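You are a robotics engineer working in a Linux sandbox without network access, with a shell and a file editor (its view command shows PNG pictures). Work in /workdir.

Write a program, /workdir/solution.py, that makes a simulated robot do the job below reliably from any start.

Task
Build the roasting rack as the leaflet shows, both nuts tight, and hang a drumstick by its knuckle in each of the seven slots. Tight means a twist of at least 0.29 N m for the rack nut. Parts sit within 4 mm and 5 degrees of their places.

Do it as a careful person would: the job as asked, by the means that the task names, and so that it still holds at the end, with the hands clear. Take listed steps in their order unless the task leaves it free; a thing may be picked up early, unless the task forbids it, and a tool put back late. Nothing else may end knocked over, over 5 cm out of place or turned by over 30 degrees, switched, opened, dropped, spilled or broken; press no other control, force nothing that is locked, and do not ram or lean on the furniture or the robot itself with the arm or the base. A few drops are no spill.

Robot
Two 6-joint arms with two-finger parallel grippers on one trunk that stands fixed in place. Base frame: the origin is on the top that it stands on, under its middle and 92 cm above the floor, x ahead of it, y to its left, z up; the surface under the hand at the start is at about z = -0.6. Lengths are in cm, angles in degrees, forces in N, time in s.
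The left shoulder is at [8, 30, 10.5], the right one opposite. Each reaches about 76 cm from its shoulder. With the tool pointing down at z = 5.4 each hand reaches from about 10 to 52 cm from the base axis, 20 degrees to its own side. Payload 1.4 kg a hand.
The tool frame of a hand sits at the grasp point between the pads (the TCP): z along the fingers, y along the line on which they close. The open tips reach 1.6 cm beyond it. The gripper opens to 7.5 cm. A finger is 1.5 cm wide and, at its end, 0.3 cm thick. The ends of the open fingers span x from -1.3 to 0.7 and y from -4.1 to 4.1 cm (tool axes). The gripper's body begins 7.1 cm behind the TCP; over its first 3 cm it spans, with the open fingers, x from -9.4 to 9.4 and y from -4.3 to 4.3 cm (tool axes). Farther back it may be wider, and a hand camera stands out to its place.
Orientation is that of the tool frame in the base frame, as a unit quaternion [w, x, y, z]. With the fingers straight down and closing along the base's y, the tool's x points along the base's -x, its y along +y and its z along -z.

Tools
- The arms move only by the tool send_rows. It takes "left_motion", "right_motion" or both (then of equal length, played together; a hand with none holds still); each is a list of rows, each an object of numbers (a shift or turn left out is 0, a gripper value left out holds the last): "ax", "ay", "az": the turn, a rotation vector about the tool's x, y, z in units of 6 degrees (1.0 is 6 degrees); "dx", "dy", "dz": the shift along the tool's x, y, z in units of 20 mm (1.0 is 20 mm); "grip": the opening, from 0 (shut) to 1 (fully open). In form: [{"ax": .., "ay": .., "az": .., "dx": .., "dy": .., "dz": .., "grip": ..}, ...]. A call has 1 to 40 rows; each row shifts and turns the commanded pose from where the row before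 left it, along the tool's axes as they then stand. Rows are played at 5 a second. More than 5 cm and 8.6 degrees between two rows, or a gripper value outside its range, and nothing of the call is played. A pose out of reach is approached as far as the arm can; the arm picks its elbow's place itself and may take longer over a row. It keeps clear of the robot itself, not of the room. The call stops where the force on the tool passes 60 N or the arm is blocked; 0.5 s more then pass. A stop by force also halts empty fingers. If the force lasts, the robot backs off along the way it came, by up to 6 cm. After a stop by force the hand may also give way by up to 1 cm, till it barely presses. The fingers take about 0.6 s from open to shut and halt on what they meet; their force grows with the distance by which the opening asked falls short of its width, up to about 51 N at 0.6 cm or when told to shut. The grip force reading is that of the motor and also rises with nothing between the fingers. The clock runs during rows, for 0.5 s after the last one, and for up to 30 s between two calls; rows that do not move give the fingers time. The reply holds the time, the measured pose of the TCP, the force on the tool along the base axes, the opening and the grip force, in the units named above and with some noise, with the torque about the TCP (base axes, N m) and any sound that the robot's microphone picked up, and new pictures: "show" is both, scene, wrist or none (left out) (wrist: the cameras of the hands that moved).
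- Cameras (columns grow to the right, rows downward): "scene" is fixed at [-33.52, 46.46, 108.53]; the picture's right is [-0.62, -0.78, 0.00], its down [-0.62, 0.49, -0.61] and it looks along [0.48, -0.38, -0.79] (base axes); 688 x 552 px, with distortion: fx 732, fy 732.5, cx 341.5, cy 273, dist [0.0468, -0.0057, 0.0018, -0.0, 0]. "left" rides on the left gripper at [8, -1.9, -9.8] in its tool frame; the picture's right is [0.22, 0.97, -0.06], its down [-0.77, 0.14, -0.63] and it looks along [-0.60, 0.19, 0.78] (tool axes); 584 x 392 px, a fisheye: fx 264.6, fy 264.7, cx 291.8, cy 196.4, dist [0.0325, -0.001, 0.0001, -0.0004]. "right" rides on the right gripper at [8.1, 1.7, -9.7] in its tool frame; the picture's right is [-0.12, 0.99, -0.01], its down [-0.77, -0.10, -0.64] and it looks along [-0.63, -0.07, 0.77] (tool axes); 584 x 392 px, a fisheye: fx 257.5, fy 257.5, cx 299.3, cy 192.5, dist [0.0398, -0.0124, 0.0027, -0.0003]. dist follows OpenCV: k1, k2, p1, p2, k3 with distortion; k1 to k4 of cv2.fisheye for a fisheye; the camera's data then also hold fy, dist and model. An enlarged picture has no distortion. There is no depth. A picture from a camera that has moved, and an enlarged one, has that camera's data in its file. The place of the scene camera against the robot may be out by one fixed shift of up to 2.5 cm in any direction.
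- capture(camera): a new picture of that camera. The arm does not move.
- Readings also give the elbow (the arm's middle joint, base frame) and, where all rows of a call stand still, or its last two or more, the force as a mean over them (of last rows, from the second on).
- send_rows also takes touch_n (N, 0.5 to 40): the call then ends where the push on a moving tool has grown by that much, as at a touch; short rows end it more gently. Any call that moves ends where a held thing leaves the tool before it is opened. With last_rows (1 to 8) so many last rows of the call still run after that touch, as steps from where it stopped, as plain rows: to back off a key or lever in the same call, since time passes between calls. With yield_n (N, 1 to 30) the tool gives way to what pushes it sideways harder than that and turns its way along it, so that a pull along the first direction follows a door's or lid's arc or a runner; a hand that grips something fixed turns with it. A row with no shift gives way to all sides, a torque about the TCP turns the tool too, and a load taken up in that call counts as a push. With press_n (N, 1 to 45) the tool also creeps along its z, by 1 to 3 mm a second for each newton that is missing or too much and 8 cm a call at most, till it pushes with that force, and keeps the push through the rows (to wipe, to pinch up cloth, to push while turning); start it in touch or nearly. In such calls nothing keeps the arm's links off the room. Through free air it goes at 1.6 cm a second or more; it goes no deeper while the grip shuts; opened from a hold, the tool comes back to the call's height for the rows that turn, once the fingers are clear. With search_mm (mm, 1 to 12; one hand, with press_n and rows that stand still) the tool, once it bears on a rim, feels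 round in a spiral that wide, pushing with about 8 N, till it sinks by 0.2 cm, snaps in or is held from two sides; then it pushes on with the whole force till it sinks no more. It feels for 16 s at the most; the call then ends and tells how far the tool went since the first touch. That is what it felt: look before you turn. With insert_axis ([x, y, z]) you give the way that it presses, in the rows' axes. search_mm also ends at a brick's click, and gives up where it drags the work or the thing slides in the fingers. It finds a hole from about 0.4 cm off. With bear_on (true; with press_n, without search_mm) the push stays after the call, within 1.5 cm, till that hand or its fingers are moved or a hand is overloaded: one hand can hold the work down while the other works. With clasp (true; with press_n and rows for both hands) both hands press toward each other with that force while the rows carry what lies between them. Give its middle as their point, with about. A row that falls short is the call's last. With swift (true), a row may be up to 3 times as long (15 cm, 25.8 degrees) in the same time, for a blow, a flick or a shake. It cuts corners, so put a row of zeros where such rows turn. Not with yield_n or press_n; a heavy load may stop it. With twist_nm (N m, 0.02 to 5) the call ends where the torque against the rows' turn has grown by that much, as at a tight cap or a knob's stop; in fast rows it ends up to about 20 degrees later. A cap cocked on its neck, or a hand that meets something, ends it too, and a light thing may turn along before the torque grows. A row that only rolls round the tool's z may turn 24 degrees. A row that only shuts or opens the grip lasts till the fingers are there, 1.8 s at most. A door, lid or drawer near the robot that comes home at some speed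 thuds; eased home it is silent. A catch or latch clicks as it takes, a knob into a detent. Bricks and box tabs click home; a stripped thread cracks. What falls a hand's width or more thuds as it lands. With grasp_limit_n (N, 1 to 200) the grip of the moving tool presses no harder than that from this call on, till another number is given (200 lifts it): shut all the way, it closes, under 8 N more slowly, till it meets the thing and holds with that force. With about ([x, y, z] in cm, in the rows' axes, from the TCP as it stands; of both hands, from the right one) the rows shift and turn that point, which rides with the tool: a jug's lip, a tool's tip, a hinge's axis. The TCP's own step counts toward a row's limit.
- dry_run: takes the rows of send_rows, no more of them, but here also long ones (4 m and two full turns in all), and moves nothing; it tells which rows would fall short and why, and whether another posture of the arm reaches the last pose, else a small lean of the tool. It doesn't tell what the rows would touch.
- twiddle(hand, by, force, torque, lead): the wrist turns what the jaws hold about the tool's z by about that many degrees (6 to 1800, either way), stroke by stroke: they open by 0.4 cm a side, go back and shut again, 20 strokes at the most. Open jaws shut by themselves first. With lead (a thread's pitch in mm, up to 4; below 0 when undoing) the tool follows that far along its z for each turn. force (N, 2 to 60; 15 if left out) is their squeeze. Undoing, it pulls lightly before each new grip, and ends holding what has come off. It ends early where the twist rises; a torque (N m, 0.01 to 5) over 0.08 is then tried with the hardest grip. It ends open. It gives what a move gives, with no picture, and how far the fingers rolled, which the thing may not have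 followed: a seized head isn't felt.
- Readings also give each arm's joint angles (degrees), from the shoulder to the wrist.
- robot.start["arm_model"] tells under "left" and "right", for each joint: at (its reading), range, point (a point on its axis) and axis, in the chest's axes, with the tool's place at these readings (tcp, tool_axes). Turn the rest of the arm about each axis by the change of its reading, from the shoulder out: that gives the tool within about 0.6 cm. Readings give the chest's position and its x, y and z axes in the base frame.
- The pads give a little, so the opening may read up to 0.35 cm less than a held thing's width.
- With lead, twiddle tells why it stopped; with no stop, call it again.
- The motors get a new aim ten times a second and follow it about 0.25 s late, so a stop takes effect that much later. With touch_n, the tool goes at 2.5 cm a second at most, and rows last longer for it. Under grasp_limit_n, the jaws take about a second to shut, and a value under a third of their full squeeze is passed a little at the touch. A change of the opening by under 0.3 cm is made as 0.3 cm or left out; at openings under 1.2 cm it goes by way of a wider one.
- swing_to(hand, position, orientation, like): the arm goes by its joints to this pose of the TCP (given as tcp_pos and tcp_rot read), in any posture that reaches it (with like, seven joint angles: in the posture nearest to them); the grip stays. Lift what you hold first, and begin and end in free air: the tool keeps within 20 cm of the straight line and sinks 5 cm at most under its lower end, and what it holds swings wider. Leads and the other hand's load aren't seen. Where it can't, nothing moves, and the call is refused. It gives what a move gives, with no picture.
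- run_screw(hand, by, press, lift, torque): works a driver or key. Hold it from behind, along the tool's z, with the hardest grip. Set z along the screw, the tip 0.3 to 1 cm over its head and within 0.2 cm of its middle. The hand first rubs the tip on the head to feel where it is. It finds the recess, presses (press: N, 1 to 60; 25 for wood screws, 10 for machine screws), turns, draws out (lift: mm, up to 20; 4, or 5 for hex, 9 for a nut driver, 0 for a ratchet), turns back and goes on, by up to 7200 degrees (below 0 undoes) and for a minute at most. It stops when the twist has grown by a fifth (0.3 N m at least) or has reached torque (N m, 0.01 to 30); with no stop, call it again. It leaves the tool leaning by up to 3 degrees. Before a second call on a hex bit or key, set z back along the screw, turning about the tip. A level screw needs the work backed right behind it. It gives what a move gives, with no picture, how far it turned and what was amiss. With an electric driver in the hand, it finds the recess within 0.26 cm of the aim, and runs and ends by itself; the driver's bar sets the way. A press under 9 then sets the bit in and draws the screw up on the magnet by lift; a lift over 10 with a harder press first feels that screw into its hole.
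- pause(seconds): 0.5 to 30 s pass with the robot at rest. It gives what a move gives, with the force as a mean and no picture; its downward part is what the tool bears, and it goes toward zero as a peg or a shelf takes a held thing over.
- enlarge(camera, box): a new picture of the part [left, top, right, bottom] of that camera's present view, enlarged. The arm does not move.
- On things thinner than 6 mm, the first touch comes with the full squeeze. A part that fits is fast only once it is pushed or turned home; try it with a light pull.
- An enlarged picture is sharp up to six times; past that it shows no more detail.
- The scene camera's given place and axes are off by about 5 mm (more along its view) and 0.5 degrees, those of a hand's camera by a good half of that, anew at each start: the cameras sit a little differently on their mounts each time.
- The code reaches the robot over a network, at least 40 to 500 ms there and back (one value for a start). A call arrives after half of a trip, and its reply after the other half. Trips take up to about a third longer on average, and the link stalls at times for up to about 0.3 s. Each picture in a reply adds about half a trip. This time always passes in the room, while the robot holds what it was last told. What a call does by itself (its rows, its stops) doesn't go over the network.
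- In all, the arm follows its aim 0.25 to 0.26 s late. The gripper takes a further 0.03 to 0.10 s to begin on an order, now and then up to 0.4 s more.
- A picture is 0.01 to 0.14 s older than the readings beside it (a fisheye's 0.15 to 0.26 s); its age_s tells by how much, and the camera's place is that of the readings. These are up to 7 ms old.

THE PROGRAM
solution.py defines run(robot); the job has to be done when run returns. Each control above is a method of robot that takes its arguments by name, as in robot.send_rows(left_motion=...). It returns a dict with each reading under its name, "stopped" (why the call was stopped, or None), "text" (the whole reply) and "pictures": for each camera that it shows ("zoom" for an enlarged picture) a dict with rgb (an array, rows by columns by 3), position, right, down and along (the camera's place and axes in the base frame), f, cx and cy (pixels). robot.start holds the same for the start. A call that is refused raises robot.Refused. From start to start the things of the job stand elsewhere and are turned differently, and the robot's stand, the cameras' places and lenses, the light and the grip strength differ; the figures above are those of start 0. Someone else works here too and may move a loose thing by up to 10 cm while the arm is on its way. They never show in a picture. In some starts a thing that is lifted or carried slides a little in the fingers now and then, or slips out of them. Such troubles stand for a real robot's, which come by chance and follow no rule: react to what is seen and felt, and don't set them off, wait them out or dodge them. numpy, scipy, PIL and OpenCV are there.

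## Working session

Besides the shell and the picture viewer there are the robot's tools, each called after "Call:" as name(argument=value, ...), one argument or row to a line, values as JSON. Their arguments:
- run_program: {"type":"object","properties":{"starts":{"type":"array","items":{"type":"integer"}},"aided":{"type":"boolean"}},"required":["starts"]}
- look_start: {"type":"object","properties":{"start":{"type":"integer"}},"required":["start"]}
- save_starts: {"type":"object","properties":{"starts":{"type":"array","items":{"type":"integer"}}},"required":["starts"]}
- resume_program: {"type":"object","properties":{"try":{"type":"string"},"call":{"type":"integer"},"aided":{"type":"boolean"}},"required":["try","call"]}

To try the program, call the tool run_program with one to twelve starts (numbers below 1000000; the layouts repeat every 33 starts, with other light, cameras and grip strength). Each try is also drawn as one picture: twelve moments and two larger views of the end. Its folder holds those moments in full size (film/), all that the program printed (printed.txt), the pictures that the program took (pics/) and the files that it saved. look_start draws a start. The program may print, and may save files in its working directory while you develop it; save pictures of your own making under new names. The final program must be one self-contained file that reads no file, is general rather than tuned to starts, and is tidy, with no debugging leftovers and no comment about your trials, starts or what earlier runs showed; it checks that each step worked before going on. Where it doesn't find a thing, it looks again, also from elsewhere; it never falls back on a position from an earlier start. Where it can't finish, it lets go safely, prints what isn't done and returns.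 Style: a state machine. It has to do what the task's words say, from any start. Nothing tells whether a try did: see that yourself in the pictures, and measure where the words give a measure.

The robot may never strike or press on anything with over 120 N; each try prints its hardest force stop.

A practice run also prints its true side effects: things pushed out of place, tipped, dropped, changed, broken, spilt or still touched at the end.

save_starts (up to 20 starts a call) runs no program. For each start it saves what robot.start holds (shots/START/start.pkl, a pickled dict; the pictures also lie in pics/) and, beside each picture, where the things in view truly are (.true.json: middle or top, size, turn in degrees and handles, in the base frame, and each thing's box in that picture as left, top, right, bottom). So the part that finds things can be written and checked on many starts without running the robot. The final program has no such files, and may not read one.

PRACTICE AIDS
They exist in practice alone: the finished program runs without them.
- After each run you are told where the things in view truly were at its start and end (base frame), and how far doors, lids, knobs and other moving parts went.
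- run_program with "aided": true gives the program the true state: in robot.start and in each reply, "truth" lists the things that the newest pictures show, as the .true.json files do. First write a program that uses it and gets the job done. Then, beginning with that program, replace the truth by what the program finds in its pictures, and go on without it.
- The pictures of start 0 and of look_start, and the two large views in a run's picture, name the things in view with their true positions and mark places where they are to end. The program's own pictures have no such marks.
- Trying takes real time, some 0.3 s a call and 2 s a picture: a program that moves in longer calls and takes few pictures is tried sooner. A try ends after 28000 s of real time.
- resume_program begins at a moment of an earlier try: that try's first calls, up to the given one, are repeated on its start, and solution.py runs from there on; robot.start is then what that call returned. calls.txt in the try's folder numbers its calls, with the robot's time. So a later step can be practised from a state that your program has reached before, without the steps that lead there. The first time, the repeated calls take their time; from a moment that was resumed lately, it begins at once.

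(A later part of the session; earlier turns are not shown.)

```bash
cd /workdir && cat src/fit.py src/arm.py
```

```text
# ------------------------------------------------------------------- shapes
# Nominal sizes; all parts share one scale, which is measured. Origins: the middle of the tray's, a post's and a
# nut's bottom, of the rail's top, and of the underside of a drumstick's knuckle. In the finished rack z is up.
TRAY_HALF, TRAY_RIM, SOCKET_X, SOCKET_TOP, SOCKET_FLOOR = np.array([14.6, 7.0]), 2.0, 12.1, 3.0, 0.3
POST_WIDTH, POST_SHOULDER, POST_LENGTH = 1.17, 13.5, 15.0
RAIL_HALF, RAIL_THICKNESS, SLOT_PITCH, SLOT_HALF, SLOT_END = np.array([13.5, 3.0]), 0.3, 5.8, 0.8, 0.9
NUT_RADIUS, NUT_HEIGHT = 1.3, 1.8
KNUCKLE_RADIUS, NECK_RADIUS = 1.12, 0.62
DRUMSTICK_PROFILE = ((-10.4, 0), (-10.28, 0.55), (-9.8, 1.3), (-8.88, 1.8), (-7.5, 1.96), (-5.9, 1.78), (-4.1, 1.28),
                     (-2.55, 0.78), (-1.4, 0.6), (-0.7, 0.58), (0, 0.68), (0.2, 1.08), (0.6, 1.13), (1.05, 1.03),
                     (1.22, 0.7), (1.27, 0))
SLOTS = [(SLOT_PITCH * (k - 1.5), -1) for k in range(4)] + [(SLOT_PITCH * (k - 1), 1) for k in range(3)]
# How a part's colour differs from what lies beside it, where that is known.
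ANY, BRIGHTER, REDDER = (0, 0, 0), (1, 0, 0), (0, 0.4, 0.25)


def edges(a, b, first, second, sharp, cue):
    """Rows of short edge pieces: both ends, the faces' normals right and left, whether it is a crease, its cue."""
    a, b, first, second = np.broadcast_arrays(a, b, first, second)
    rows = []
    for p, q, m, n in zip(a, b, first, second):
        cuts = np.linspace(p, q, 1 + math.ceil(norm(q - p) / 0.7))
        rows += [np.r_[u, v, m, n, sharp, cue] for u, v in zip(cuts, cuts[1:])]
    return np.reshape(rows, (-1, 16))


def ring(radius, sides, centre):
    return turn(Z, (np.arange(sides) + 0.5) * 360 / sides) @ X * radius + centre


def rim(corners, cue=ANY):
    """Edges round a level face that lies to the left of the corners' way."""
    return edges(corners, np.roll(corners, -1, 0), Z, Z, 1, cue)


def lathe(profile, sides, creases=(), cue=ANY):
    """Edges of a turned body, from heights and radii that run from its bottom to its top."""
    rings = [ring(r, sides, Z * z) for z, r in profile]
    faces = [unit(np.cross(np.roll(a + b, -1, 0) - a - b, b - a)) for a, b in zip(rings, rings[1:])]
    along = [edges(a, b, n, np.roll(n, 1, 0), sides == 4, cue) for a, b, n in zip(rings, rings[1:], faces) if abs(n[0, 2]) < 0.95]
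    around = [edges(rings[k], np.roll(rings[k], -1, 0), faces[k - 1], faces[k], k in creases, cue) for k in range(1, len(faces))]
    return np.vstack(along + around)


def rail_corners():
    corners = []
    for side in (-1, 1):
        notches = [(x + dx * SLOT_HALF, y) for x, s in SLOTS if s == side
                   for dx, y in ((-1, RAIL_HALF[1]), (-1, SLOT_END), (1, SLOT_END), (1, RAIL_HALF[1]))]
        corners += [(-side * x, side * y, 0) for x, y in [RAIL_HALF * (-1, 1), *notches, RAIL_HALF]]
    return np.array(corners)


DIAGONAL = math.sqrt(0.5)
STUD_PROFILE = ((POST_SHOULDER + RAIL_THICKNESS, 0.3), (POST_LENGTH - 0.15, 0.3), (POST_LENGTH, 0.2), (POST_LENGTH, 0))
OUTLINES = {
    "tray": np.vstack([rim(ring(width * DIAGONAL, 4, (x, 0, SOCKET_TOP))[::way], BRIGHTER)
                       for x in (-SOCKET_X, SOCKET_X) for width, way in ((2.1, 1), (1.3, -1))]),
    "post": np.vstack([lathe([(z, r * POST_WIDTH * DIAGONAL) for z, r in ((0, 0), (0, 1), (POST_SHOULDER, 1), (POST_SHOULDER, 0))],
                             4, (1, 2)), lathe(STUD_PROFILE, 12, (2,))]),
    "rail": np.vstack([rim(rail_corners())] + [rim(ring(0.41, 10, X * x)[::-1]) for x in (-SOCKET_X, SOCKET_X)]),
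    "nut": lathe(((0.48, 0), (0.48, 1.27), (NUT_HEIGHT - 0.2, 1.27), (NUT_HEIGHT, 1.16), (NUT_HEIGHT, 0)), 20, (3,)),
    "drumstick": np.vstack([lathe(DRUMSTICK_PROFILE[:9], 24, cue=REDDER), lathe(DRUMSTICK_PROFILE[8:], 16)]),
}


def visible_edges(outline, T, scale, view):
    """The pieces of an outline that a view can show: their ends in the part's frame, and their cues."""
    ends = outline[:, :6].reshape(-1, 2, 3) * scale
    sight = apply(inv(T), view.eye) - ends.mean(1)
    first, second = (sight * outline[:, 6:9]).sum(1) > 0, (sight * outline[:, 9:12]).sum(1) > 0
    keep = (first != second) | (first & (outline[:, 12] > 0))
    keep &= norm(np.cross(unit(sight), unit(ends[:, 1] - ends[:, 0]))) > 0.3
    keep &= view.shows(apply(T, ends)).all(1)
    return np.where(second[:, None, None], ends, ends[:, ::-1])[keep], outline[keep, 13:]


def edge_strength(slopes, along, cue):
    """From 0 to 1: how clearly these colour slopes make an edge that runs in the given direction."""
    u, v = along[..., :1], along[..., 1:]
    across, lengthwise = slopes[..., :3] * v - slopes[..., 3:] * u, slopes[..., :3] * u + slopes[..., 3:] * v
    contrast = np.maximum(np.where(cue.any(-1), (across * cue).sum(-1) - abs((lengthwise * cue).sum(-1)),
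                                   norm(across) - 1.5 * norm(lengthwise)), 0)
    return contrast / (contrast + 0.06)


class Fit:
    """A part's pose, found by laying its outline on the edges in some views.

    The spread says how far it may lie from the guess: three shifts and three turns in the given frame.
    The support is the share of the outline that lies on an edge."""

    def __init__(self, outline, views, guess, scale, frame, spread, scale_spread=0.0):
        self.outline, self.views, self.guess, self.frame = outline, views, guess, frame
        self.first_scale, self.spread = scale, np.maximum(np.r_[spread, scale_spread], 1e-5)
        self.T, self.scale, self.support, self.merit, self.pieces = guess, scale, 0.0, -1.0, 0
        for start in self.candidates():
            self.refine(start)

    def placed(self, x):
        return self.frame @ pose(turn(x[..., 3:6]), x[..., :3]) @ inv(self.frame) @ self.guess

    def candidates(self):
        """The guess, and the best few of many poses around it."""
        x = np.random.default_rng(0).uniform(-2, 2, (1500, 7)) * self.spread * (1, 1, 1, 1, 1, 1, 0)
        poses, score = self.placed(x), np.zeros(len(x))
        levers = norm(np.cross(apply(inv(self.frame) @ self.guess, self.outline[:, :3])[:, None], np.eye(3))).mean(0)
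        reach = self.spread[:6] * np.r_[1, 1, 1, np.radians(levers)]
        coarse = float(np.clip(np.sort(reach)[-3:].mean() / 3, 0.04, 0.25))
        for view in self.views:
            ends, cue = visible_edges(self.outline, self.guess, self.scale, view)
            if len(ends):
                every = 1 + len(ends) // 80
                uv = view.project(np.einsum("mij,nkj->mnki", poses[:, :3, :3], ends[::every]) + poses[:, None, None, :3, 3])
                slopes = view.slopes(uv.mean(2), coarse * np.median(view.magnification(apply(self.guess, ends))))
                score += edge_strength(slopes, unit(uv[:, :, 1] - uv[:, :, 0]), cue[::every]).sum(1) * every
        chosen = [np.zeros(7)]
        for k in np.argsort(-score)[:60]:
            if len(chosen) < 5 and min(norm((x[k] - c)[:6] / self.spread[:6] * reach) for c in chosen) > 2 * coarse:
                chosen.append(x[k])
        return chosen

    def matches(self, view, x, reach):
        """For each visible piece: how far off the nearest edge is, how clear it is, and how the piece moves with x."""
        T, scale = self.placed(x), self.first_scale * (1 + x[6])
        ends, cue = visible_edges(self.outline, T, scale, view)
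        middle, uv = ends.mean(1), view.project(apply(T, ends))
        size, along = view.magnification(apply(T, middle)), unit(uv[:, 1] - uv[:, 0])
        if not len(ends):
            return np.zeros(0), np.zeros(0), np.zeros(0), np.zeros((0, 9))
        across, grain = along[:, ::-1] * (1, -1), 0.02 + 0.7 / size
        offsets = np.linspace(-1, 1, 21) * (reach + 2 * grain)[:, None]
        spots = uv[:, :1] + (uv[:, 1:] - uv[:, :1]) * np.linspace(0.15, 0.85, 4)[:, None]
        spots = spots[:, None] + (offsets * size[:, None])[..., None, None] * across[:, None, None]
        strength = edge_strength(view.slopes(spots, np.median(size) * (reach / 10 + 0.01)).mean(2), along[:, None], cue[:, None])
        peaks = strength[:, 1:-1] * (strength[:, 1:-1] >= np.maximum(strength[:, :-2], strength[:, 2:]))
        n, k = np.arange(len(ends)), 1 + (peaks * np.exp(-np.linspace(-0.9, 0.9, 19) ** 2)).argmax(1)
        before, top, after = strength[n, k - 1], strength[n, k], strength[n, k + 1]
        between = np.clip(0.5 * (before - after) / np.minimum(before + after - 2 * top, -1e-9), -0.5, 0.5)
        nudges = np.diag([1e-3] * 3 + [1e-2] * 3 + [1e-4])
        moved = [view.project(apply(P, middle * (1 + d[6]))) for P, d in zip(self.placed(x + nudges), nudges)]
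        J = ((moved - view.project(apply(T, middle))) * across).sum(-1).T / np.diag(nudges) / size[:, None]
        return offsets[n, k] + between * (offsets[:, 1] - offsets[:, 0]), peaks[n, k - 1], grain, np.c_[J, across]

    def refine(self, start):
        """Draw the outline onto the edges, each view being allowed a small shift; keep the result if it is the best."""
        apart = any(norm(v.eye - self.views[0].eye) > 0.1 for v in self.views)
        spread = np.r_[self.spread, np.repeat([v.doubt if apart else 1e-4 for v in self.views], 2)]
        x = np.r_[start, np.zeros(2 * len(self.views))]
        for reach in (0.35, 0.25, 0.15, 0.08, 0.04, 0.02):
            H, g, agreement = np.diag(spread ** -2.0), -x / spread ** 2, []
            for k, view in enumerate(self.views):
                own = np.r_[:7, 7 + 2 * k, 8 + 2 * k]
                off, clarity, grain, J = self.matches(view, x[:7], reach + norm(x[own[7:]]))
                off = off - J[:, 7:] @ x[own[7:]]
                agreement.append(clarity / (1 + (off / (1.5 * grain + reach / 2)) ** 2) ** 2)
                weighted = J.T * agreement[-1] / (1.5 * grain) ** 2
                H[np.ix_(own, own)] += weighted @ J
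                g[own] += weighted @ off
            x += np.linalg.solve(H, g)
        agreement = np.concatenate(agreement)
        merit = (agreement.sum() - 0.1 * ((x / spread) ** 2).sum()) / (len(agreement) + 5)
        if merit > self.merit and len(agreement):
            self.T, self.scale, self.merit = self.placed(x[:7]), self.first_scale * (1 + x[6]), merit
            self.support, self.pieces = float((agreement > 0.2).mean()), len(agreement)


# --------------------------------------------------------------------- arms
class Trouble(Exception):
    """A step did not go as planned."""


FULL_OPENING = 7.5
FRICTION = np.array([0.2, 0.36, 0.33, 0.22, 0.27, 0.27])
SHAKE = np.outer([0, 1, 1, -0.8, -0.8, 0.6, 0.6, -0.45, -0.45, 0.3, 0.3, -0.15, 0], [0.7, 1, -1.3, 0.8, 0.8, 0.9])
FINGER_BALLS = np.array([(x, y, z, r) for y, z, r, xs in (
    (0.15, 1.2, 0.4, (-0.6, 0.3)), (0.45, 0, 0.55, (-1.3, 0.2)), (0.85, -1.5, 0.9, (-2.7, -1.4, -0.1)),
    (1.4, -3.3, 1.4, (-4.4, -2.5, -0.6)), (1.8, -5.3, 1.8, (-7, -4, -1))) for x in xs])
HAND_BALLS = np.array([(*p, 1.9) for p in ring(3.3, 7, (-4.4, 0, -8))] + [(-4.4, 0, z, 3.3) for z in (-10, -14, -18)])
LINK_BALLS = {1: np.array([(0, 0, z, 4.5) for z in (0, 6, 12, 18, 24)]),
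              2: np.array([(x, 0, 5.5, 4.2) for x in (2, 8, 14, 20, 24.5)]),
              3: np.array([(0, 0, -6, 4.5), (4, 0, -6, 4.0), (-4, 0, -6, 4.0)])}
WIDE = (0, -0.85), 1.1


class Arm:
    """One arm. Its joint angles are those of the motors; its poses are the true ones."""

    def __init__(self, robot, hand, calibration):
        self.robot, self.hand, self.calibration = robot, hand, calibration
        self.lens, self.reply = robot.start["pictures"][hand], robot.start
        self.aim = self.sent = self.q
        self.span, self.squeeze, self.sag, self.play = FULL_OPENING, 200, np.zeros(6), np.zeros(6)
        self.load = self.hold = self.wide = None

    @property
    def q(self):
        return inverse(self.hand, read_pose(self.reply, self.hand))

    @property
    def opening(self):
        return self.reply[self.hand + "_opening"]

    @property
    def force(self):
        return np.array(self.reply.get(self.hand + "_mean force") or self.reply[self.hand + "_wrist_force"])

    @property
    def torque(self):
        return np.array(self.reply[self.hand + "_ft_torque"])

    def tool(self, q=None):
        """The tool's pose at these angles, or where it stands."""
        q = self.q if q is None else q
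        true = q + self.calibration.offset(self.hand, q) + self.play
        return shifted(forward(self.hand, true), self.calibration.stand(self.hand))

    def angles(self, poses):
        q = inverse(self.hand, shifted(poses, -self.calibration.stand(self.hand))) - self.play
        return q - self.calibration.offset(self.hand, q - self.calibration.offset(self.hand, q))

    def balls(self, q, span=None):
        """Centres and radii of balls that cover the fingers (tips first), the hand, its load and the links."""
        finger = FINGER_BALLS + (0, (max(self.span, self.opening) if span is None else span) / 2, 0, 0)
        eye = self.calibration.camera(self.hand)[:3, 3]
        hand = [np.stack([finger, finger * (1, -1, 1, 1)], 1).reshape(-1, 4), HAND_BALLS,
                np.c_[np.linspace(eye + (0.8, 0, -0.7), (2, 0, -12.5), 3), [1.6, 1.4, 1.4]]]
        if self.load:
            hand.append(np.c_[apply(self.hold, self.load.balls[:, :3]), self.load.balls[:, 3]])
        frames, groups = chain(self.hand, q + self.calibration.offset(self.hand, q)), {6: np.vstack(hand), **LINK_BALLS}
        centres = [g[:, :3] @ frames[k][..., :3, :3].swapaxes(-1, -2) + frames[k][..., None, :3, 3] for k, g in groups.items()]
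        return np.concatenate(centres, -2) + self.calibration.stand(self.hand), np.vstack(list(groups.values()))[:, 3]

    def send(self, path, span=None, lead=0.0, swift=False):
        """Play a row for each of these joint angles, led by so many degrees; the first row sets the fingers' span."""
        if slack(np.asarray(path)).min() < -1.5:
            raise Trouble("a pose is out of reach")
        orders = np.vstack([self.sent, np.clip(path + self.sag + lead, LOW - 1.5, HIGH + 1.5)])
        poses, longest = forward(self.hand, orders), np.array([4.8, 8.3]) * (3 if swift else 1)
        poses = np.concatenate([poses[:1]] + [line(a, b, *longest) for a, b in zip(poses, poses[1:])])
        steps = inv(poses[:-1]) @ poses[1:]
        rows = [dict(zip(("ax", "ay", "az", "dx", "dy", "dz"), map(float, r)))
                for r in np.c_[turn_of(steps) / 6, steps[:, :3, 3] / 2]]
        if span is not None:
            self.span, rows[0]["grip"] = span, float(np.clip(span / FULL_OPENING, 0, 1))
        self.wide = None
        for first in range(0, len(rows), 40):
            self.reply = self.robot.send_rows(swift=swift, grasp_limit_n=self.squeeze,
                                              **{self.hand + "_motion": rows[first:first + 40]})
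            if self.reply["stopped"]:
                why = self.reply["stopped"]
                self.aim = self.sent = self.q
                raise Trouble(why)
        self.aim, self.sent = np.array(path[-1]), orders[-1]

    def wait(self, rows=2):
        self.send([self.aim] * rows, lead=self.sent - self.aim - self.sag)

    def grip(self, span, squeeze=200):
        self.squeeze = squeeze
        self.send([self.aim], span, self.sent - self.aim - self.sag)

    def sweep(self, way, speed=4.0):
        """Go through joint angles, starting and ending each stretch softly; speed in cm a row."""
        corners, path = np.vstack([self.aim, way]), []
        for a, b in zip(corners, corners[1:]):
            poses = forward(self.hand, np.linspace(a, b, 9))
            steps = inv(poses[:-1]) @ poses[1:]
            length = np.maximum(norm(steps[:, :3, 3]), norm(turn_of(steps)) / 1.8).sum()
            pace = np.minimum(np.arange(1, math.ceil(length / speed) + 3), 3.0)
            pace = np.cumsum(np.minimum(pace, pace[::-1]))
            path.append(a + np.outer(pace / pace[-1], b - a))
        self.play = np.zeros(6)
        self.send(np.vstack(path))

    def follow(self, poses, swift=False):
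        """Go through poses, each joint led by what its friction holds it back."""
        path = self.angles(np.asarray(poses))
        self.send(path, lead=FRICTION * np.tanh(np.diff(np.vstack([self.q, path]), axis=0) / 0.05), swift=swift)

    def slide(self, target, step=1.0):
        self.follow(line(self.tool(self.aim), target, step))

    def creep(self, target, point=(0, 0, 0), within=0.07, tries=4):
        """Press on against the joints' friction until the readings put these points of the tool on the target."""
        goal, lead = self.angles(target), self.sent - self.sag - self.q
        for _ in range(tries):
            if norm(apply(self.tool(), point) - apply(target, point)).max() < within:
                break
            miss = goal - self.q
            lead = np.sign(miss) * np.clip(lead * np.sign(miss), FRICTION, 5 * FRICTION)
            self.send([goal], lead=lead * np.clip(abs(miss) / 0.05, 0.5, 1))
            lead = self.sent - self.sag - self.q
        self.aim = goal

    def settle(self):
        """Shake the joints' friction out; what is then left between order and reading is the sag."""
        self.send([self.aim] * len(SHAKE), lead=SHAKE)
        self.sag = self.sent - self.q

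    def picture(self, centre, half):
        reply = self.robot.enlarge(camera=self.hand, box=zoom_box(self.lens, centre, half))
        return self.calibration.view(reply["pictures"]["zoom"], self.hand, self.opening)

    def glance(self):
        """A wide picture from where the hand stands; it also tells the joints' play."""
        if self.wide is None:
            self.wide = self.picture(*WIDE)
            self.calibration.locate(self.wide)
            self.play = self.wide.play
        return self.wide

    def look(self, points, margin=1.0):
        """A picture that is enlarged on these points."""
        wide = self.glance()
        seen = apply(inv(wide.T), np.reshape(points, (-1, 3)))
        depth = np.maximum(seen[:, 2:], 0.45 * norm(seen)[:, None])
        lo, hi = ((seen[:, :2] - margin) / depth).min(0), ((seen[:, :2] + margin) / depth).max(0)
        hi[1] = max(hi[1], 2 * WIDE[0][1] - lo[1])
        view = self.picture((lo + hi) / 2, np.clip((hi - lo).max() / 2, 0.25, 1.4))
        self.calibration.place(view, wide.play)
        view.doubt = wide.doubt
        return view
```

```bash
cd /workdir && cat src/room.py src/plan.py src/job.py
```

```text
# ----------------------------------------------------------------- the room
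BOARD = 0.8
TIP_ALLOWANCE = np.repeat([1.3, 0.9, 0.5], [4, 4, 6])
# Rounded boxes that cover each part: centre, half sizes, rounding.
SOLIDS = {
    "tray": [((0, 0, TRAY_RIM / 2), (*TRAY_HALF, TRAY_RIM / 2), 0)] + [((x, 0, 2), (1.05, 1.05, 1), 0) for x in (-SOCKET_X, SOCKET_X)],
    "post": [((0, 0, 7.4), (0, 0, 6.9), 0.7)],
    "rail": [((0, 0, -RAIL_THICKNESS / 2), (*RAIL_HALF - 0.15, 0), 0.15)],
    "nut": [((0, 0, 0.9), (0.35, 0.35, 0), 0.9)],
    "drumstick": [((0, 0, 0.4), (0, 0, 0), 1.1), ((0, 0, -2.5), (0, 0, 1.5), 0.7), ((0, 0, -7.2), (0, 0, 1.3), 1.95)],
}


class Part:
    def __init__(self, kind, T, scale):
        self.kind, self.T, self.scale, self.outline = kind, T, scale, OUTLINES[kind]
        self.seat = None
        self.balls = scale * np.array([
            (*p, r) for c, half, r in SOLIDS[kind]
            for p in c + np.transpose(combinations(*[np.linspace(-h, h, 1 + math.ceil(h)) for h in half]))])

    def at(self, *point):
        """The frame at a point of the part, given in nominal sizes."""
        return self.T @ pose(p=np.array(point) * self.scale)

    def points(self):
        return apply(self.T, self.balls[:, :3])

    def solids(self):
        return [(self.at(*c), np.array(half) * self.scale, r * self.scale) for c, half, r in SOLIDS[self.kind]]


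def distance(solid, points):
    T, half, rounding = solid
    d = abs((points - T[:3, 3]) @ T[:3, :3]) - half
    return norm(np.maximum(d, 0)) + np.minimum(d.max(-1), 0) - rounding


class Room:
    """What the arms have to keep clear of, and ways between it."""

    def __init__(self, arms):
        self.arms, self.parts, self.fixtures = arms, [], []
        self.random = np.random.default_rng(0)

    def all(self, kind):
        return [p for p in self.parts if p.kind == kind]

    def other(self, arm):
        return self.arms[arm is self.arms[0]]

    def gaps(self, arm, q, span=None, skip=(), alone=False):
        """For each row of joint angles the gap, up to 5 cm, between each ball of the arm and all else."""
        centres, radii = arm.balls(q, span)
        gaps = np.minimum(centres[..., 2] - BOARD - radii, 5.0)
        solids = self.fixtures + [s for p in self.parts if p is not arm.load and p not in skip for s in p.solids()]
        for solid in solids:
            reach = abs(solid[0][:3, :3]) @ solid[1] + solid[2] + 5 + radii[:, None]
            near = np.nonzero((abs(centres - solid[0][:3, 3]) < reach).all(-1))
            gaps[near] = np.minimum(gaps[near], distance(solid, centres[near]) - radii[near[1]])
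        if not alone:
            others, sizes = self.other(arm).balls(self.other(arm).aim)
            apart = (spatial.distance.cdist(centres.reshape(-1, 3), others) - sizes).min(1).reshape(gaps.shape)
            gaps = np.minimum(gaps, apart - radii - 2)
        return gaps

    def clearance(self, arm, q, **options):
        return self.gaps(arm, q, **options).min(1)

    def comfort(self, arm, poses, span=None, skip=()):
        """From 0 (barely) to 1 (easily): how well the arm can take each of these poses; below 0 where it can't."""
        q = arm.angles(poses)
        comfort = np.minimum(slack(q) / 12, 1)
        reached = comfort > 0
        if reached.any():
            gaps = self.gaps(arm, q[reached], span, skip, True)
            gaps[:, :len(TIP_ALLOWANCE)] += TIP_ALLOWANCE
            comfort[reached] = np.minimum(comfort[reached], gaps.min(1) / 1.5)
        return comfort

    def route(self, arm, goal):
        """Joint angles that lead to the goal through free air, by up to two points between."""
        ends = np.array([arm.aim, goal])
        room, weights = self.clearance(arm, ends), np.array([0.8, 0.8, 0.7, 0.5, 0.4, 0.25])

        def free(a, b):
            q = np.linspace(a, b, 3 + int(norm((b - a) * weights)))
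            needed = np.minimum(2.0, (room - 0.3 + 0.1 * norm((q[:, None] - ends) * weights)).min(1))
            return all((self.clearance(arm, q[::n]) > needed[::n]).all() for n in (5, 1))

        if free(*ends):
            return [goal]
        for spread in (12, 25, 45):
            vias = ends[0] + self.random.uniform(0, 1, (500, 1)) * (goal - ends[0]) + self.random.normal(0, spread, (500, 6))
            vias = np.clip(vias, LOW + 2, HIGH - 2)
            vias = vias[self.clearance(arm, vias) > 2.5]
            reached = [], []
            for via in vias[np.argsort(norm((vias[:, None] - ends) * weights).sum(1))[:120:2]]:
                links = [free(end, via) for end in ends]
                if all(links):
                    return [via, goal]
                if any(links):
                    reached[links.index(True)].append(via)
            for a, b in sorted(((a, b) for a in reached[0] for b in reached[1]), key=lambda p: norm(p[0] - p[1]))[:60]:
                if free(a, b):
                    return [a, b, goal]
        raise Trouble("there is no free way")

    def viewpoints(self, arm, target, side, reach):
        """Joint angles from which the camera sees the target from about that side and distance, with their faults."""
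        n = 1200
        sides = unit(unit(side) + self.random.normal(0, 0.25, (n, 3)))
        eyes = target + sides * reach * self.random.uniform(0.85, 1.4, (n, 1))
        rays = unit(np.c_[self.random.uniform(-0.3, 0.3, n), self.random.uniform(-0.75, -0.45, n), np.ones(n)])
        aimed = turn(unit(np.cross(sides, rays)), np.degrees(np.arccos(-(rays * sides).sum(1))))
        q = arm.angles(pose(turn(sides, self.random.uniform(0, 360, n)) @ aimed, eyes) @ inv(arm.calibration.camera(arm.hand)))
        q, eyes = q[slack(q) > 2], eyes[slack(q) > 2]
        if not len(q):
            return []
        faults = norm(eyes - target - unit(side) * reach) + 0.03 * norm(q - arm.aim)
        clear = self.clearance(arm, q, alone=True) > 2.5
        return [(fault, arm, angles) for fault, angles in zip(faults[clear], q[clear])]


# ------------------------------------------------------------------- grasps
TIP, PAD_MIDDLE, PAD_HALF = 1.6, -0.15, 0.85
WIDTHS = {"post": 1.2, "rail": SLOT_PITCH - 2 * SLOT_HALF, "nut": 2 * NUT_RADIUS, "drumstick": 2 * KNUCKLE_RADIUS}
SPANS = {"post": 4.0, "rail": 5.25, "nut": 4.6, "drumstick": 4.2}


def leaning(yaw, lean, spot, depth):
    """Tool poses that lean from straight down, the camera's side sinking, with the spot so deep between the tips."""
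    R = turn(Z, yaw) @ turn(Y, -np.asarray(lean, float)) @ DOWN
    return pose(R, spot - R[..., 0] * PAD_MIDDLE - R[..., 2] * (TIP - np.asarray(depth)[..., None]))


def tip_depth(height, lean):
    """How deep a spot at this height over a floor can lie between tips that lean so far."""
    return (height - PAD_HALF * abs(np.sin(np.radians(lean)))) / np.cos(np.radians(lean))


def nut_grasps(yaw, lean, scale):
    return leaning(yaw, lean, Z * 1.15 * scale, tip_depth(1.15 * scale - 0.2, lean))


def grasps(part):
    """Tool poses in a part's frame by which it can be taken, and what speaks against each."""
    s = part.scale
    if part.kind == "post":
        yaw, lean, height = combinations(range(0, 360, 90), range(-20, 61, 10), (10.5, 12.3))
        return leaning(yaw, lean, np.outer(height, Z * s), 1.4), abs(lean - 10) / 300
    if part.kind == "nut":
        yaw, lean = combinations(range(0, 360, 15), range(0, 36, 5))
        return nut_grasps(yaw, lean, s), lean / 100
    if part.kind == "rail":
        yaw, lean, tab = combinations((90, -90), range(0, 51, 10), (-1, 0, 1))
        spots = np.c_[tab * SLOT_PITCH / 2, np.where(tab, 2.35, -2.35), np.full(len(tab), -RAIL_THICKNESS / 2)]
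        return leaning(yaw, lean, spots * s, tip_depth(1.1 * s, lean)), abs(lean - 25) / 200 + 0.1 * abs(tab)
    lean = np.r_[45:121:5, -120:-44:5]
    yaw = heading(part.T[2, :3]) + 180 * (lean > 0)
    return leaning(yaw, lean, Z * 0.65 * s, tip_depth(KNUCKLE_RADIUS * s, 85 - abs(lean))), abs(abs(lean) - 62) / 100


class Plan:
    """The arm, the grasp and the one of the goals that suit best for moving a part; it passes these shifts of the goal."""

    def __init__(self, room, part, goals, passes, faults=0.0):
        holds, against = grasps(part)
        picks, ends = part.T @ holds, (goals @ holds[:, None]).reshape(-1, 4, 4)
        self.merit = self.comfort = -np.inf
        for arm in room.arms:
            comfort = np.minimum(*(room.comfort(arm, P, SPANS[part.kind] * part.scale, [part]) for P in (picks, self.before(part, picks))))
            comfort = np.repeat(comfort, len(goals))
            for shift in passes:
                live = comfort > 0
                if live.any():
                    comfort[live] = np.minimum(comfort[live], room.comfort(
                        arm, shifted(ends[live], shift), WIDTHS[part.kind] + 0.8, [part]))
            merit = (comfort.reshape(-1, len(goals)) - against[:, None] - faults).ravel() - 9 * (comfort <= 0)
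            k = merit.argmax()
            if merit[k] > self.merit:
                self.merit, self.comfort = merit[k], comfort[k]
                self.arm, self.grasp, self.goal = arm, holds[k // len(goals)], goals[k % len(goals)]

    @staticmethod
    def before(part, picks):
        """Where the hand stands just before it closes in."""
        return shifted(picks, -6 * picks[..., :3, 2] if part.kind == "post" else 4.5 * Z)


# ------------------------------------------------------------------ the job
SQUEEZE = {"post": 200, "rail": 200, "nut": 25, "drumstick": 8}


class Job:
    def __init__(self, room):
        self.room = room
        self.tray, self.rail = room.all("tray")[0], room.all("rail")[0]
        self.scale = self.tray.scale

    def park(self, arm):
        side = SIDE[arm.hand]
        rest = np.array([side * np.clip(1.5 * (side * self.tray.T[1, 3] - 6), 0, 40), -20, 84, 86, 0, 0])
        if norm(rest - arm.aim) > 1:
            arm.sweep(self.room.route(arm, rest))

    def travel(self, arm, q):
        self.park(self.room.other(arm))
        if slack(q) < -1:
            raise Trouble("a pose is out of reach")
        arm.sweep(self.room.route(arm, q), 2.5 if arm.load else 4.0)

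    def inspect(self, points, side, reach, margin=1.5):
        """An enlarged picture of some points, taken from about that side by the hand that can do it best."""
        target = np.reshape(points, (-1, 3)).mean(0)
        choices = [c for arm in self.room.arms for c in self.room.viewpoints(arm, target, side, reach)]
        if not choices:
            raise Trouble("no hand can look there")
        _, arm, q = min(choices, key=lambda c: c[0])
        self.travel(arm, q)
        return arm.look(points, margin)

    def track(self, part, views, spread, centre=None):
        frame = pose(p=part.points().mean(0) if centre is None else centre)
        fit = Fit(part.outline, views, part.T, part.scale, frame, spread)
        if fit.support < 0.5:
            raise Trouble(f"the {part.kind} is not where it was")
        part.T = fit.T

    def held(self, arm, views):
        """The pose of the hand's load."""
        tool = views[0].tool
        fit = Fit(arm.load.outline, views, tool @ arm.hold, self.scale, tool, (0.06, 0.04, 0.06, 0.3, 0.7, 0.3))
        return fit.T

    def pick(self, plan, part):
        arm = plan.arm
        arm.grip(SPANS[part.kind] * self.scale)
        self.travel(arm, arm.angles(plan.before(part, part.T @ plan.grasp)))
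        self.track(part, [arm.look(part.points(), 2)], (0.25, 0.25, 0.02, 0.1, 0.1, {"nut": 0, "rail": 1}.get(part.kind, 3)))
        arm.slide(part.T @ plan.grasp)
        arm.creep(part.T @ plan.grasp)
        P('miss', (inv(part.T @ plan.grasp) @ arm.tool())[:3, 3], arm.force)
        arm.grip(0, SQUEEZE[part.kind])
        P('open', arm.opening, arm.force)
        self.track(part, [arm.look(part.points(), 2)], (0.1, 0.1, 0.01, 0.3, 0.3, 0 if part.kind == "nut" else 1.5))
        arm.load, arm.hold = part, inv(arm.tool()) @ part.T
        P('hold', (arm.hold @ plan.grasp)[:3, 3], turn_of(arm.hold @ plan.grasp))

    def let_go(self, arm):
        arm.grip(SPANS[arm.load.kind] * self.scale)
        arm.load, arm.sag = None, np.zeros(6)
```

```bash
cd /workdir && cat src/rec.py src/dv.py src/e7.py dev.py mont.py
```

```text
import pickle as _pk, time as _tm
np.set_printoptions(precision=2, suppress=True, linewidth=200)
class Rec:
    def __init__(s, robot):
        s.r = robot; s.start = robot.start; s.Refused = robot.Refused; s.log = [('start', {}, s.strip(robot.start))]
    def strip(s, r):
        o = dict(r); o['pictures'] = {c: {k: v for k, v in p.items() if k != 'rgb'} for c, p in (r.get('pictures') or {}).items()}
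        return o
    def __getattr__(s, n):
        def f(**k):
            t = _tm.time(); r = getattr(s.r, n)(**k); o = s.strip(r); o['wall'] = _tm.time() - t
            s.log.append((n, k, o)); return r
        return f
    def save(s):
        _pk.dump(s.log, open('log.pkl', 'wb'))

import os as _os, traceback as _tb, sys as _sys, glob as _glob, json as _json
SURVEY=[(3,-8,-22,84,0,0),(22,-12,-22,86,-25,60),(8,-5,-20,86,20,-100),(20,-12,-28,76,0,20),(30,0,-20,86,-25,110),(38,5,-20,86,25,-50),(48,15,-30,76,-10,30),(55,-5,-20,82,-30,-20),(50,12,-20,86,10,-112),(65,12,-18,86,-25,85)]
_out=open('out.txt','w'); _rob=None
def P(*a): print('[%d]'%(len(_rob.log)-1),*['%.2f'%x if isinstance(x,float) else x for x in a],file=_out,flush=True)
def SJ(h,s):
    a,q2,p,q4,b,c=s; m=-SIDE[h]; return np.array([m*a,q2,180+p-q2-q4,q4,m*b,m*c])
def survey(robot):
    cal=Calibration(robot.start); A={h:Arm(robot,h,cal) for h in SIDE}; V=[]
    for h,a in A.items():
        if h=='left': a.grip(1.1)
        T=a.tool(); ax=unit(np.cross(Z,T[:3,3]-foot(h))); k=np.arange(1,11)/10
        a.send(a.angles(pose(turn(-ax,35*k)@T[:3,:3],T[:3,3]+np.outer(k,Z)*(25-T[2,3]))))
        a.grip(1.1); a.sweep([SJ(h,SURVEY[0])])
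    for h in ('right','left'):
        a=A[h]
        for s in SURVEY:
            a.sweep([SJ(h,s)]); V.append(a.picture(*WIDE))
        a.sweep([SJ(h,SURVEY[0])])
    return cal,A,cal.learn(V)
def true_parts(robot):
    for k in range(40):
        st=_pk.load(open('/workdir/shots/%d/start.pkl'%k,'rb'))
        if abs(st['pictures']['left']['f']-robot.start['pictures']['left']['f'])+abs(st['pictures']['right']['cx']-robot.start['pictures']['right']['cx'])<1e-6: break
    D={}
    for f in sorted(_glob.glob('/workdir/shots/%d/pics/*.true.json'%k)):
        j=_json.load(open(f))
        for t in (j if isinstance(j,list) else j.get('things',j)):
            c=t.get('centre') or t.get('top'); D[(t['name'],tuple(c))]=dict(t,centre=np.array(c))
    t=list(D.values()); tr=[x for x in t if x['name']=='drip tray'][0]; s=tr['size'][0]/29.15; lv=tr['foot_top_z'][0]; parts=[]
    for x in t:
        kind=x['name'].split()[-1]; c=x['centre']-Z*lv; R=turn(Z,x.get('yaw',0))
        if kind=='drumstick': R=R@turn(Z,90)@turn(Y,-95)
        if kind in OUTLINES: parts.append(Part(kind,pose(R,c)@pose(p=Z*s*dict(tray=-1.5,post=-7.5,rail=.15,nut=-.9,drumstick=4.55)[kind]),s))
    tray,rail=[[p for p in parts if p.kind==n][0] for n in('tray','rail')]
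    lid=[x['centre'] for x in t if x['name'] in('kettle lid','kettle')]; ky=tray.T[1,3]+50; kx=lid[0][0] if lid else 45
    return parts,[(pose(p=(kx,ky,8)),np.array([2,2,8]),6),(pose(p=(kx,ky-9,12)),np.array([2,3,8]),2),(pose(turn(Y,15),(rail.T[0,3]+11,rail.T[1,3],14)),np.array([1,20,15]),1),(pose(p=(70,0,69)),np.array([35,200,20]),1),(pose(p=(-3,0,30)),np.array([0,0,30]),5)]
_nfit=[0]; _Fit=Fit
class Fit(_Fit):
    def __init__(s,outline,views,guess,*a,**k):
        _Fit.__init__(s,outline,views,guess,*a,**k); _nfit[0]+=1; D=inv(s.frame)@s.T@inv(guess)@s.frame
        P('  fit%d'%_nfit[0],[n for n,o in OUTLINES.items() if o is outline],s.T[:3,3],'d',D[:3,3],turn_of(D),'sup',s.support,float(s.merit),s.pieces,''.join('L' if v.doubt<.1 else '-' for v in views))
        ims=[]
        for v in views[-3:]:
            im=v.rgb[...,::-1].copy()
            for e in visible_edges(outline,s.T,s.scale,v)[0]:
                cv2.polylines(im,[np.clip(v.project(apply(s.T,np.array([e[0]*.75+e[1]*.25,e[0]*.25+e[1]*.75])))*16,-1e6,1e6).astype(np.int32).reshape(-1,1,2)],False,(0,255,0),1,cv2.LINE_AA,4)
            ims.append(cv2.resize(im,(584,584)))
        if ims: cv2.imwrite('fit%03d.jpg'%_nfit[0],np.hstack(ims))
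def dump(o):
    if isinstance(o,Rec): return 'robot'
    if isinstance(o,type) and globals().get(o.__name__) is o: return 'class '+o.__name__
def checkpoint(name,state):
    p=_pk.Pickler(open('ck_%s_%d.pkl'%(name,len(_rob.log)-1),'wb')); p.persistent_id=dump; p.dump(state)
def restore(f):
    u=_pk.Unpickler(open(f,'rb')); u.persistent_load=lambda i:_rob if i=='robot' else globals()[i[6:]]; return u.load()
View.__getstate__=lambda s:dict(s.__dict__,cache={})

def run(robot):
    global _rob
    _rob=robot=Rec(robot)
    try:
        room,V=restore('/workdir/runs/009_start0/ck_survey_49.pkl'); J=Job(room); s=J.scale; tray=J.tray
        for p in room.parts:
            p.outline=OUTLINES[p.kind]; c=p.points().mean(0)
            vs=sorted([v for v in V if v.shows(p.points()).mean()>.6],key=lambda v:-v.magnification(c))[:6]
            J.track(p,vs,(.3,.3,.1,.1,.1,0 if p.kind=='nut' else 2))
        checkpoint('fit',J)
        for post,x in zip(sorted(room.all('post'),key=lambda p:p.T[1,3]),(SOCKET_X,-SOCKET_X)):
            plan=Plan(room,post,tray.at(x,0,SOCKET_FLOOR)@pose(turn(Z,np.arange(4)*90)),[0*Z,4*Z]); a=plan.arm; rel=inv(tray.T)@plan.goal; D=(SOCKET_TOP-SOCKET_FLOOR)*s
            J.pick(plan,post); a.slide(shifted(a.tool(),4*Z)); hold=a.hold
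            def tgt(gap,off=0): return shifted(tray.T@rel,Z*(D+gap)+off)@inv(hold)
            def see():
                nonlocal hold
                c=tray.at(x,0,SOCKET_TOP)[:3,3]; vs=[a.glance(),a.look([c,(a.tool()@hold)[:3,3]],2.5)]
                J.track(tray,vs,(.2,.2,.01,0,0,.7),c); T=J.held(a,vs); hold=inv(a.tool())@T; m=T[:3,3]-tray.at(x,0,SOCKET_TOP)[:3,3]; P('foot',m,turn_of(T@inv(tray.T@rel)),'play',a.play); return m
            J.travel(a,a.angles(tgt(2))); a.settle(); P('sag',a.sag); see()
            for off in (.2*X,.2*Y,-.12*X,-.12*Y,0*X,0*X):
                a.slide(tgt(.3,off),.4)
                for k in range(3):
                    a.creep(tgt(.3,off),hold[:3,3],.05)
                    if norm((see()-off)[:2])<.06: break
                a.slide(tgt(-1,off),.2); P('off',off,'down',(a.tool()@hold)[:3,3]-tray.at(x,0,SOCKET_TOP)[:3,3],a.force)
            a.slide(tgt(-D-1),.4); P('home',(a.tool()@hold)[:3,3]-tray.at(x,0,SOCKET_TOP)[:3,3],a.force)
            a.aim=a.q; a.send([a.aim]); J.let_go(a); post.T=tray.T@rel; a.slide(Plan.before(post,a.tool())); J.track(post,[a.look(post.points())],(.05,.05,.2,.5,.5,2),post.T[:3,3])
        checkpoint('posts',J)
    except Exception: P(_tb.format_exc())
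    finally: robot.save()
import pickle,glob,json,numpy as np,cv2,os,time
from PIL import Image
from mont import mont
np.set_printoptions(precision=2,suppress=True,linewidth=200)
def load(d):
    L=pickle.load(open(d+'/log.pkl','rb'))
    fs={}
    for f in sorted(glob.glob(d+'/pics/*.png'),key=lambda f:int(os.path.basename(f).split('_')[0])):
        fs.setdefault(os.path.basename(f)[:-4].split('_')[1],[]).append(f)
    for n,k,r in L:
        for c,p in r['pictures'].items():
            if fs.get(c):
                p['file']=fs[c].pop(0); p['rgb']=np.array(Image.open(p['file']).convert('RGB'))
    return L
def unp(d,g):
    c,V,W=pickle.load(open(d+'/cal.pkl','rb'))[:3]
    def mk(k,x): o=g[k].__new__(g[k]); o.__dict__=dict(dict(doubt=.03,cache={}),**x); return o
    return mk('Calibration',c),[mk('View',v) for v in V],[mk('View',v) for v in W]
def draw(im,v,P,c=(0,255,0),closed=False):
    cv2.polylines(im,[np.clip(v.project(P)*16,-1e6,1e6).astype(np.int32).reshape(-1,1,2)],closed,c,1,cv2.LINE_AA,4)

def overlay(g,v,kind,T,s,im=None,c=(0,255,0)):
    im=v.rgb.copy() if im is None else im
    for e in g['visible_edges'](g['OUTLINES'][kind] if isinstance(kind,str) else kind,T,s,v)[0]: draw(im,v,g['apply'](T,np.array([e[0]*.75+e[1]*.25,e[0]*.25+e[1]*.75])),c)
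    return im
def src(*n): return ''.join(open('src/%s.py'%x).read() for x in n)
import sys
from PIL import Image,ImageDraw
def mont(files,out='/tmp/m.png',cols=3,scale=1.0):
    ims=[Image.open(f).convert('RGB') if isinstance(f,str) else Image.fromarray(f) for f in files]
    ims=[i.resize((int(i.width*scale),int(i.height*scale)),Image.LANCZOS) for i in ims]
    w=max(i.width for i in ims);h=max(i.height for i in ims)
    W=Image.new('RGB',(w*min(cols,len(ims)),h*((len(ims)+cols-1)//cols)))
    for k,i in enumerate(ims):
        W.paste(i,(w*(k%cols),h*(k//cols)))
        if isinstance(files[k],str): ImageDraw.Draw(W).text((w*(k%cols)+3,h*(k//cols)+3),files[k].replace('runs/','').replace('/pics',''),fill=(255,255,0))
    W.save(out)
if __name__=='__main__':
    mont(sys.argv[3:],cols=int(sys.argv[1]),scale=float(sys.argv[2]))
```

```bash
cd /workdir && ls runs runs/010_start0 runs/010_start0/film && cat runs/010_start0/out.txt | cut -c1-170 | grep -v "fit" | head -80
```

```text
runs:
003_start1
003_start10
004_start0
005_start0
005_start28
005_start5
006_start1
006_start10
006_start14
006_start21
006_start24
006_start3
006_start32
006_start9
007_start0
008_start0
009_start0
010_start0

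runs/010_start0:
calls.txt
ck_fit_0.pkl
ck_posts_228.pkl
film
film.png
fit001.jpg
fit002.jpg
fit003.jpg
fit004.jpg
fit005.jpg
fit006.jpg
fit007.jpg
fit008.jpg
fit009.jpg
fit010.jpg
fit011.jpg
fit012.jpg
fit013.jpg
fit014.jpg
fit015.jpg
fit016.jpg
fit017.jpg
fit018.jpg
fit019.jpg
fit020.jpg
fit021.jpg
fit022.jpg
fit023.jpg
fit024.jpg
fit025.jpg
fit026.jpg
fit027.jpg
fit028.jpg
fit029.jpg
fit030.jpg
fit031.jpg
fit032.jpg
fit033.jpg
fit034.jpg
fit035.jpg
fit036.jpg
fit037.jpg
fit038.jpg
fit039.jpg
fit040.jpg
fit041.jpg
fit042.jpg
fit043.jpg
fit044.jpg
fit045.jpg
fit046.jpg
fit047.jpg
fit048.jpg
fit049.jpg
fit050.jpg
fit051.jpg
fit052.jpg
fit053.jpg
fit054.jpg
fit055.jpg
fit056.jpg
fit057.jpg
fit058.jpg
fit059.jpg
fit060.jpg
fit061.jpg
fit062.jpg
fit063.jpg
fit064.jpg
fit065.jpg
fit066.jpg
fit067.jpg
fit068.jpg
fit069.jpg
fit070.jpg
fit071.jpg
fit072.jpg
fit073.jpg
fit074.jpg
fit075.jpg
fit076.jpg
fit077.jpg
fit078.jpg
fit079.jpg
log.pkl
out.txt
pics
printed.txt
solution.py

runs/010_start0/film:
00_0s.png
01_22s.png
02_44s.png
03_71s.png
04_93s.png
05_125s.png
06_141s.png
07_166s.png
08_194s.png
09_230s.png
10_269s.png
11_312s.png
[10] miss [0.07 0.04 0.08] [-0.2 -1.3 -1. ]
[11] open 1.10 [-1.91 -1.58 -0.24]
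[13] hold [ 0.06 -0.11  0.14] [0.88 0.12 1.64]
[16] sag [ 0.02 -0.28 -0.1   0.02 -0.01  0.15]
[18] foot [-0.21  0.01  1.72] [-0.43  0.57 -0.04] play [ 0.27  0.08  0.02  0.02 -0.09 -0.06]
[25] foot [ 0.5  -0.02  0.35] [ 0.06 -0.72  0.06] play [-0.02  0.09  0.06  0.01  0.23  0.04]
[31] foot [-0.23  0.22  0.37] [0.3  1.19 0.07] play [ 0.25  0.05  0.04  0.03 -0.09 -0.06]
[37] foot [ 0.29 -0.09  0.29] [-0.03 -0.1  -0.22] play [ 0.18  0.05  0.02 -0.   -0.06  0.02]
[38] off [0.2 0.  0. ] down [ 0.32  0.09 -0.07] [0.  0.9 6.9]
[44] foot [0.34 0.12 0.34] [ 0.02 -1.21 -0.09] play [ 0.01  0.04  0.04 -0.02 -0.04 -0.02]
[50] foot [-0.42  0.21  0.3 ] [0.2  1.07 0.1 ] play [ 0.2   0.03 -0.   -0.05 -0.09 -0.02]
[55] foot [0.32 0.05 0.32] [-0.22 -1.04 -0.41] play [-0.15  0.04  0.03  0.01 -0.    0.06]
[56] off [0.  0.2 0. ] down [ 0.24  0.15 -0.06] [-0.2  0.4  9.6]
[61] foot [-0.42  0.09  0.31] [ 0.2   1.18 -0.07] play [ 0.06 -0.   -0.    0.03 -0.05 -0.01]
[67] foot [-0.17  0.1   0.32] [ 0.05  0.1  -0.01] play [ 0.06  0.04  0.04 -0.02 -0.05  0.01]
[73] foot [-0.22  0.    0.15] [0.04 0.06 0.3 ] play [ 0.06  0.03  0.03  0.01 -0.1  -0.01]
[74] off [-0.12 -0.   -0.  ] down [-0.1   0.12 -0.05] [0.2 1.  6.5]
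[81] foot [-0.04 -0.24  0.23] [-0.17  0.24 -0.09] play [-0.11  0.04  0.02 -0.03 -0.08 -0.04]
[87] foot [-0.07 -0.07  0.2 ] [-0.11 -0.11 -0.  ] play [-0.16  0.03  0.02 -0.   -0.07  0.06]
[93] foot [-0.12 -0.    0.33] [-0.02  0.1   0.4 ] play [ 0.24  0.05  0.03  0.01 -0.03 -0.01]
[94] off [-0.   -0.12 -0.  ] down [-0.1  -0.03 -0.1 ] [0.9 0.5 6.7]
[101] foot [ 0.09 -0.01  0.38] [ 0.1  -0.01 -0.07] play [-0.03  0.03  0.02 -0.02 -0.02  0.01]
[107] foot [-0.14  0.04  0.31] [0.05 0.04 0.25] play [ 0.21  0.04  0.06  0.06 -0.01 -0.05]
[112] foot [0.33 0.03 0.35] [ 0.11 -1.18 -0.  ] play [ 0.03  0.04  0.03  0.   -0.01 -0.02]
[113] off [0. 0. 0.] down [ 0.13 -0.   -0.05] [-0.1  1.2  8.1]
[120] foot [-0.22  0.    0.28] [0.1  0.89 0.17] play [ 0.21  0.03  0.    0.03 -0.05 -0.06]
[126] foot [-0.04 -0.01  0.29] [-0.02  0.34 -0.06] play [ 0.19  0.01 -0.    0.03 -0.02  0.08]
[127] off [0. 0. 0.] down [ 0.09  0.01 -0.95] [0.2 1.6 1.4]
[128] home [ 0.03  0.02 -2.6 ] [-0.7  1.   9.5]
[142] miss [-0.05  0.01  0.03] [ 1.5 -0.4  1.2]
[143] open 1.10 [ 0.97 -0.37  0.39]
[145] hold [ 0.18  0.02 -0.11] [ 0.03  0.2  -0.25]
[148] sag [-0.05 -0.31  0.04 -0.48  0.24  0.16]
[150] foot [-0.24  0.2   1.7 ] [ 0.93  0.61 -0.01] play [-0.08  0.07  0.19 -0.17  0.29  0.09]
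[157] foot [ 0.15 -0.09  0.32] [-0.1   0.07  0.08] play [-0.01  0.08  0.09 -0.1   0.26  0.03]
[163] foot [ 0.19 -0.12  0.34] [-0.34 -0.17 -0.01] play [-0.    0.03  0.07 -0.05  0.27  0.06]
[169] foot [ 0.14 -0.08  0.33] [-0.32 -0.17 -0.03] play [ 0.01  0.07  0.1  -0.15  0.18 -0.03]
[170] off [0.2 0.  0. ] down [ 0.32 -0.23 -0.01] [-1.1 -0.1  9.1]
[177] foot [0.18 0.2  0.31] [ 0.06 -0.22 -0.24] play [ 0.    0.03  0.07 -0.06  0.15 -0.06]
[183] foot [0.03 0.23 0.27] [ 0.12 -0.1  -0.02] play [-0.03  0.04  0.08 -0.09  0.19 -0.03]
[184] off [0.  0.2 0. ] down [ 0.17  0.11 -0.02] [-0.7  0.1  8.7]
[188] foot [-0.11  0.08  0.29] [ 0.33 -0.04  0.17] play [-0.03  0.01  0.09 -0.09  0.23  0.03]
[194] foot [-0.21 -0.04  0.22] [-0.11  0.11  0.31] play [-0.06  0.03  0.09 -0.13  0.14  0.05]
[200] foot [-0.07 -0.09  0.29] [-0.02 -0.    0.02] play [-0.1   0.    0.06 -0.04  0.22  0.03]
[201] off [-0.12 -0.   -0.  ] down [ 0.03 -0.04 -0.86] [ 0.5 -0.6  0. ]
[207] foot [ 0.   -0.1   0.33] [-0.12 -0.06  0.03] play [-0.05 -0.01  0.04 -0.03  0.15  0.06]
[208] off [-0.   -0.12 -0.  ] down [ 0.1  -0.18 -0.02] [0.1 1.5 8.7]
[215] foot [-0.03 -0.05  0.21] [-0.36 -0.15 -0.04] play [-0.06  0.02  0.05 -0.06  0.1  -0.  ]
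[216] off [0. 0. 0.] down [ 0.08 -0.05 -0.91] [ 0.3 -0.1  0.3]
[221] foot [-0.02  0.    0.32] [-0.13 -0.1  -0.14] play [-0.21  0.01  0.05 -0.02  0.13  0.07]
[222] off [0. 0. 0.] down [-0.01 -0.06 -0.82] [0.5 0.2 0.8]
[223] home [-0.02 -0.11 -2.55] [-0.5  0.8 11.5]
```

```bash
cd /workdir && python mont.py 3 0.9 start0/pics/000_scene.png start0/pics/000_right.png start0/pics/000_left.png && ls runs/010_start0/*.png runs/010_start0/*.jpg | head -5
```

```text
runs/010_start0/film.png
runs/010_start0/fit001.jpg
runs/010_start0/fit002.jpg
runs/010_start0/fit003.jpg
runs/010_start0/fit004.jpg
```

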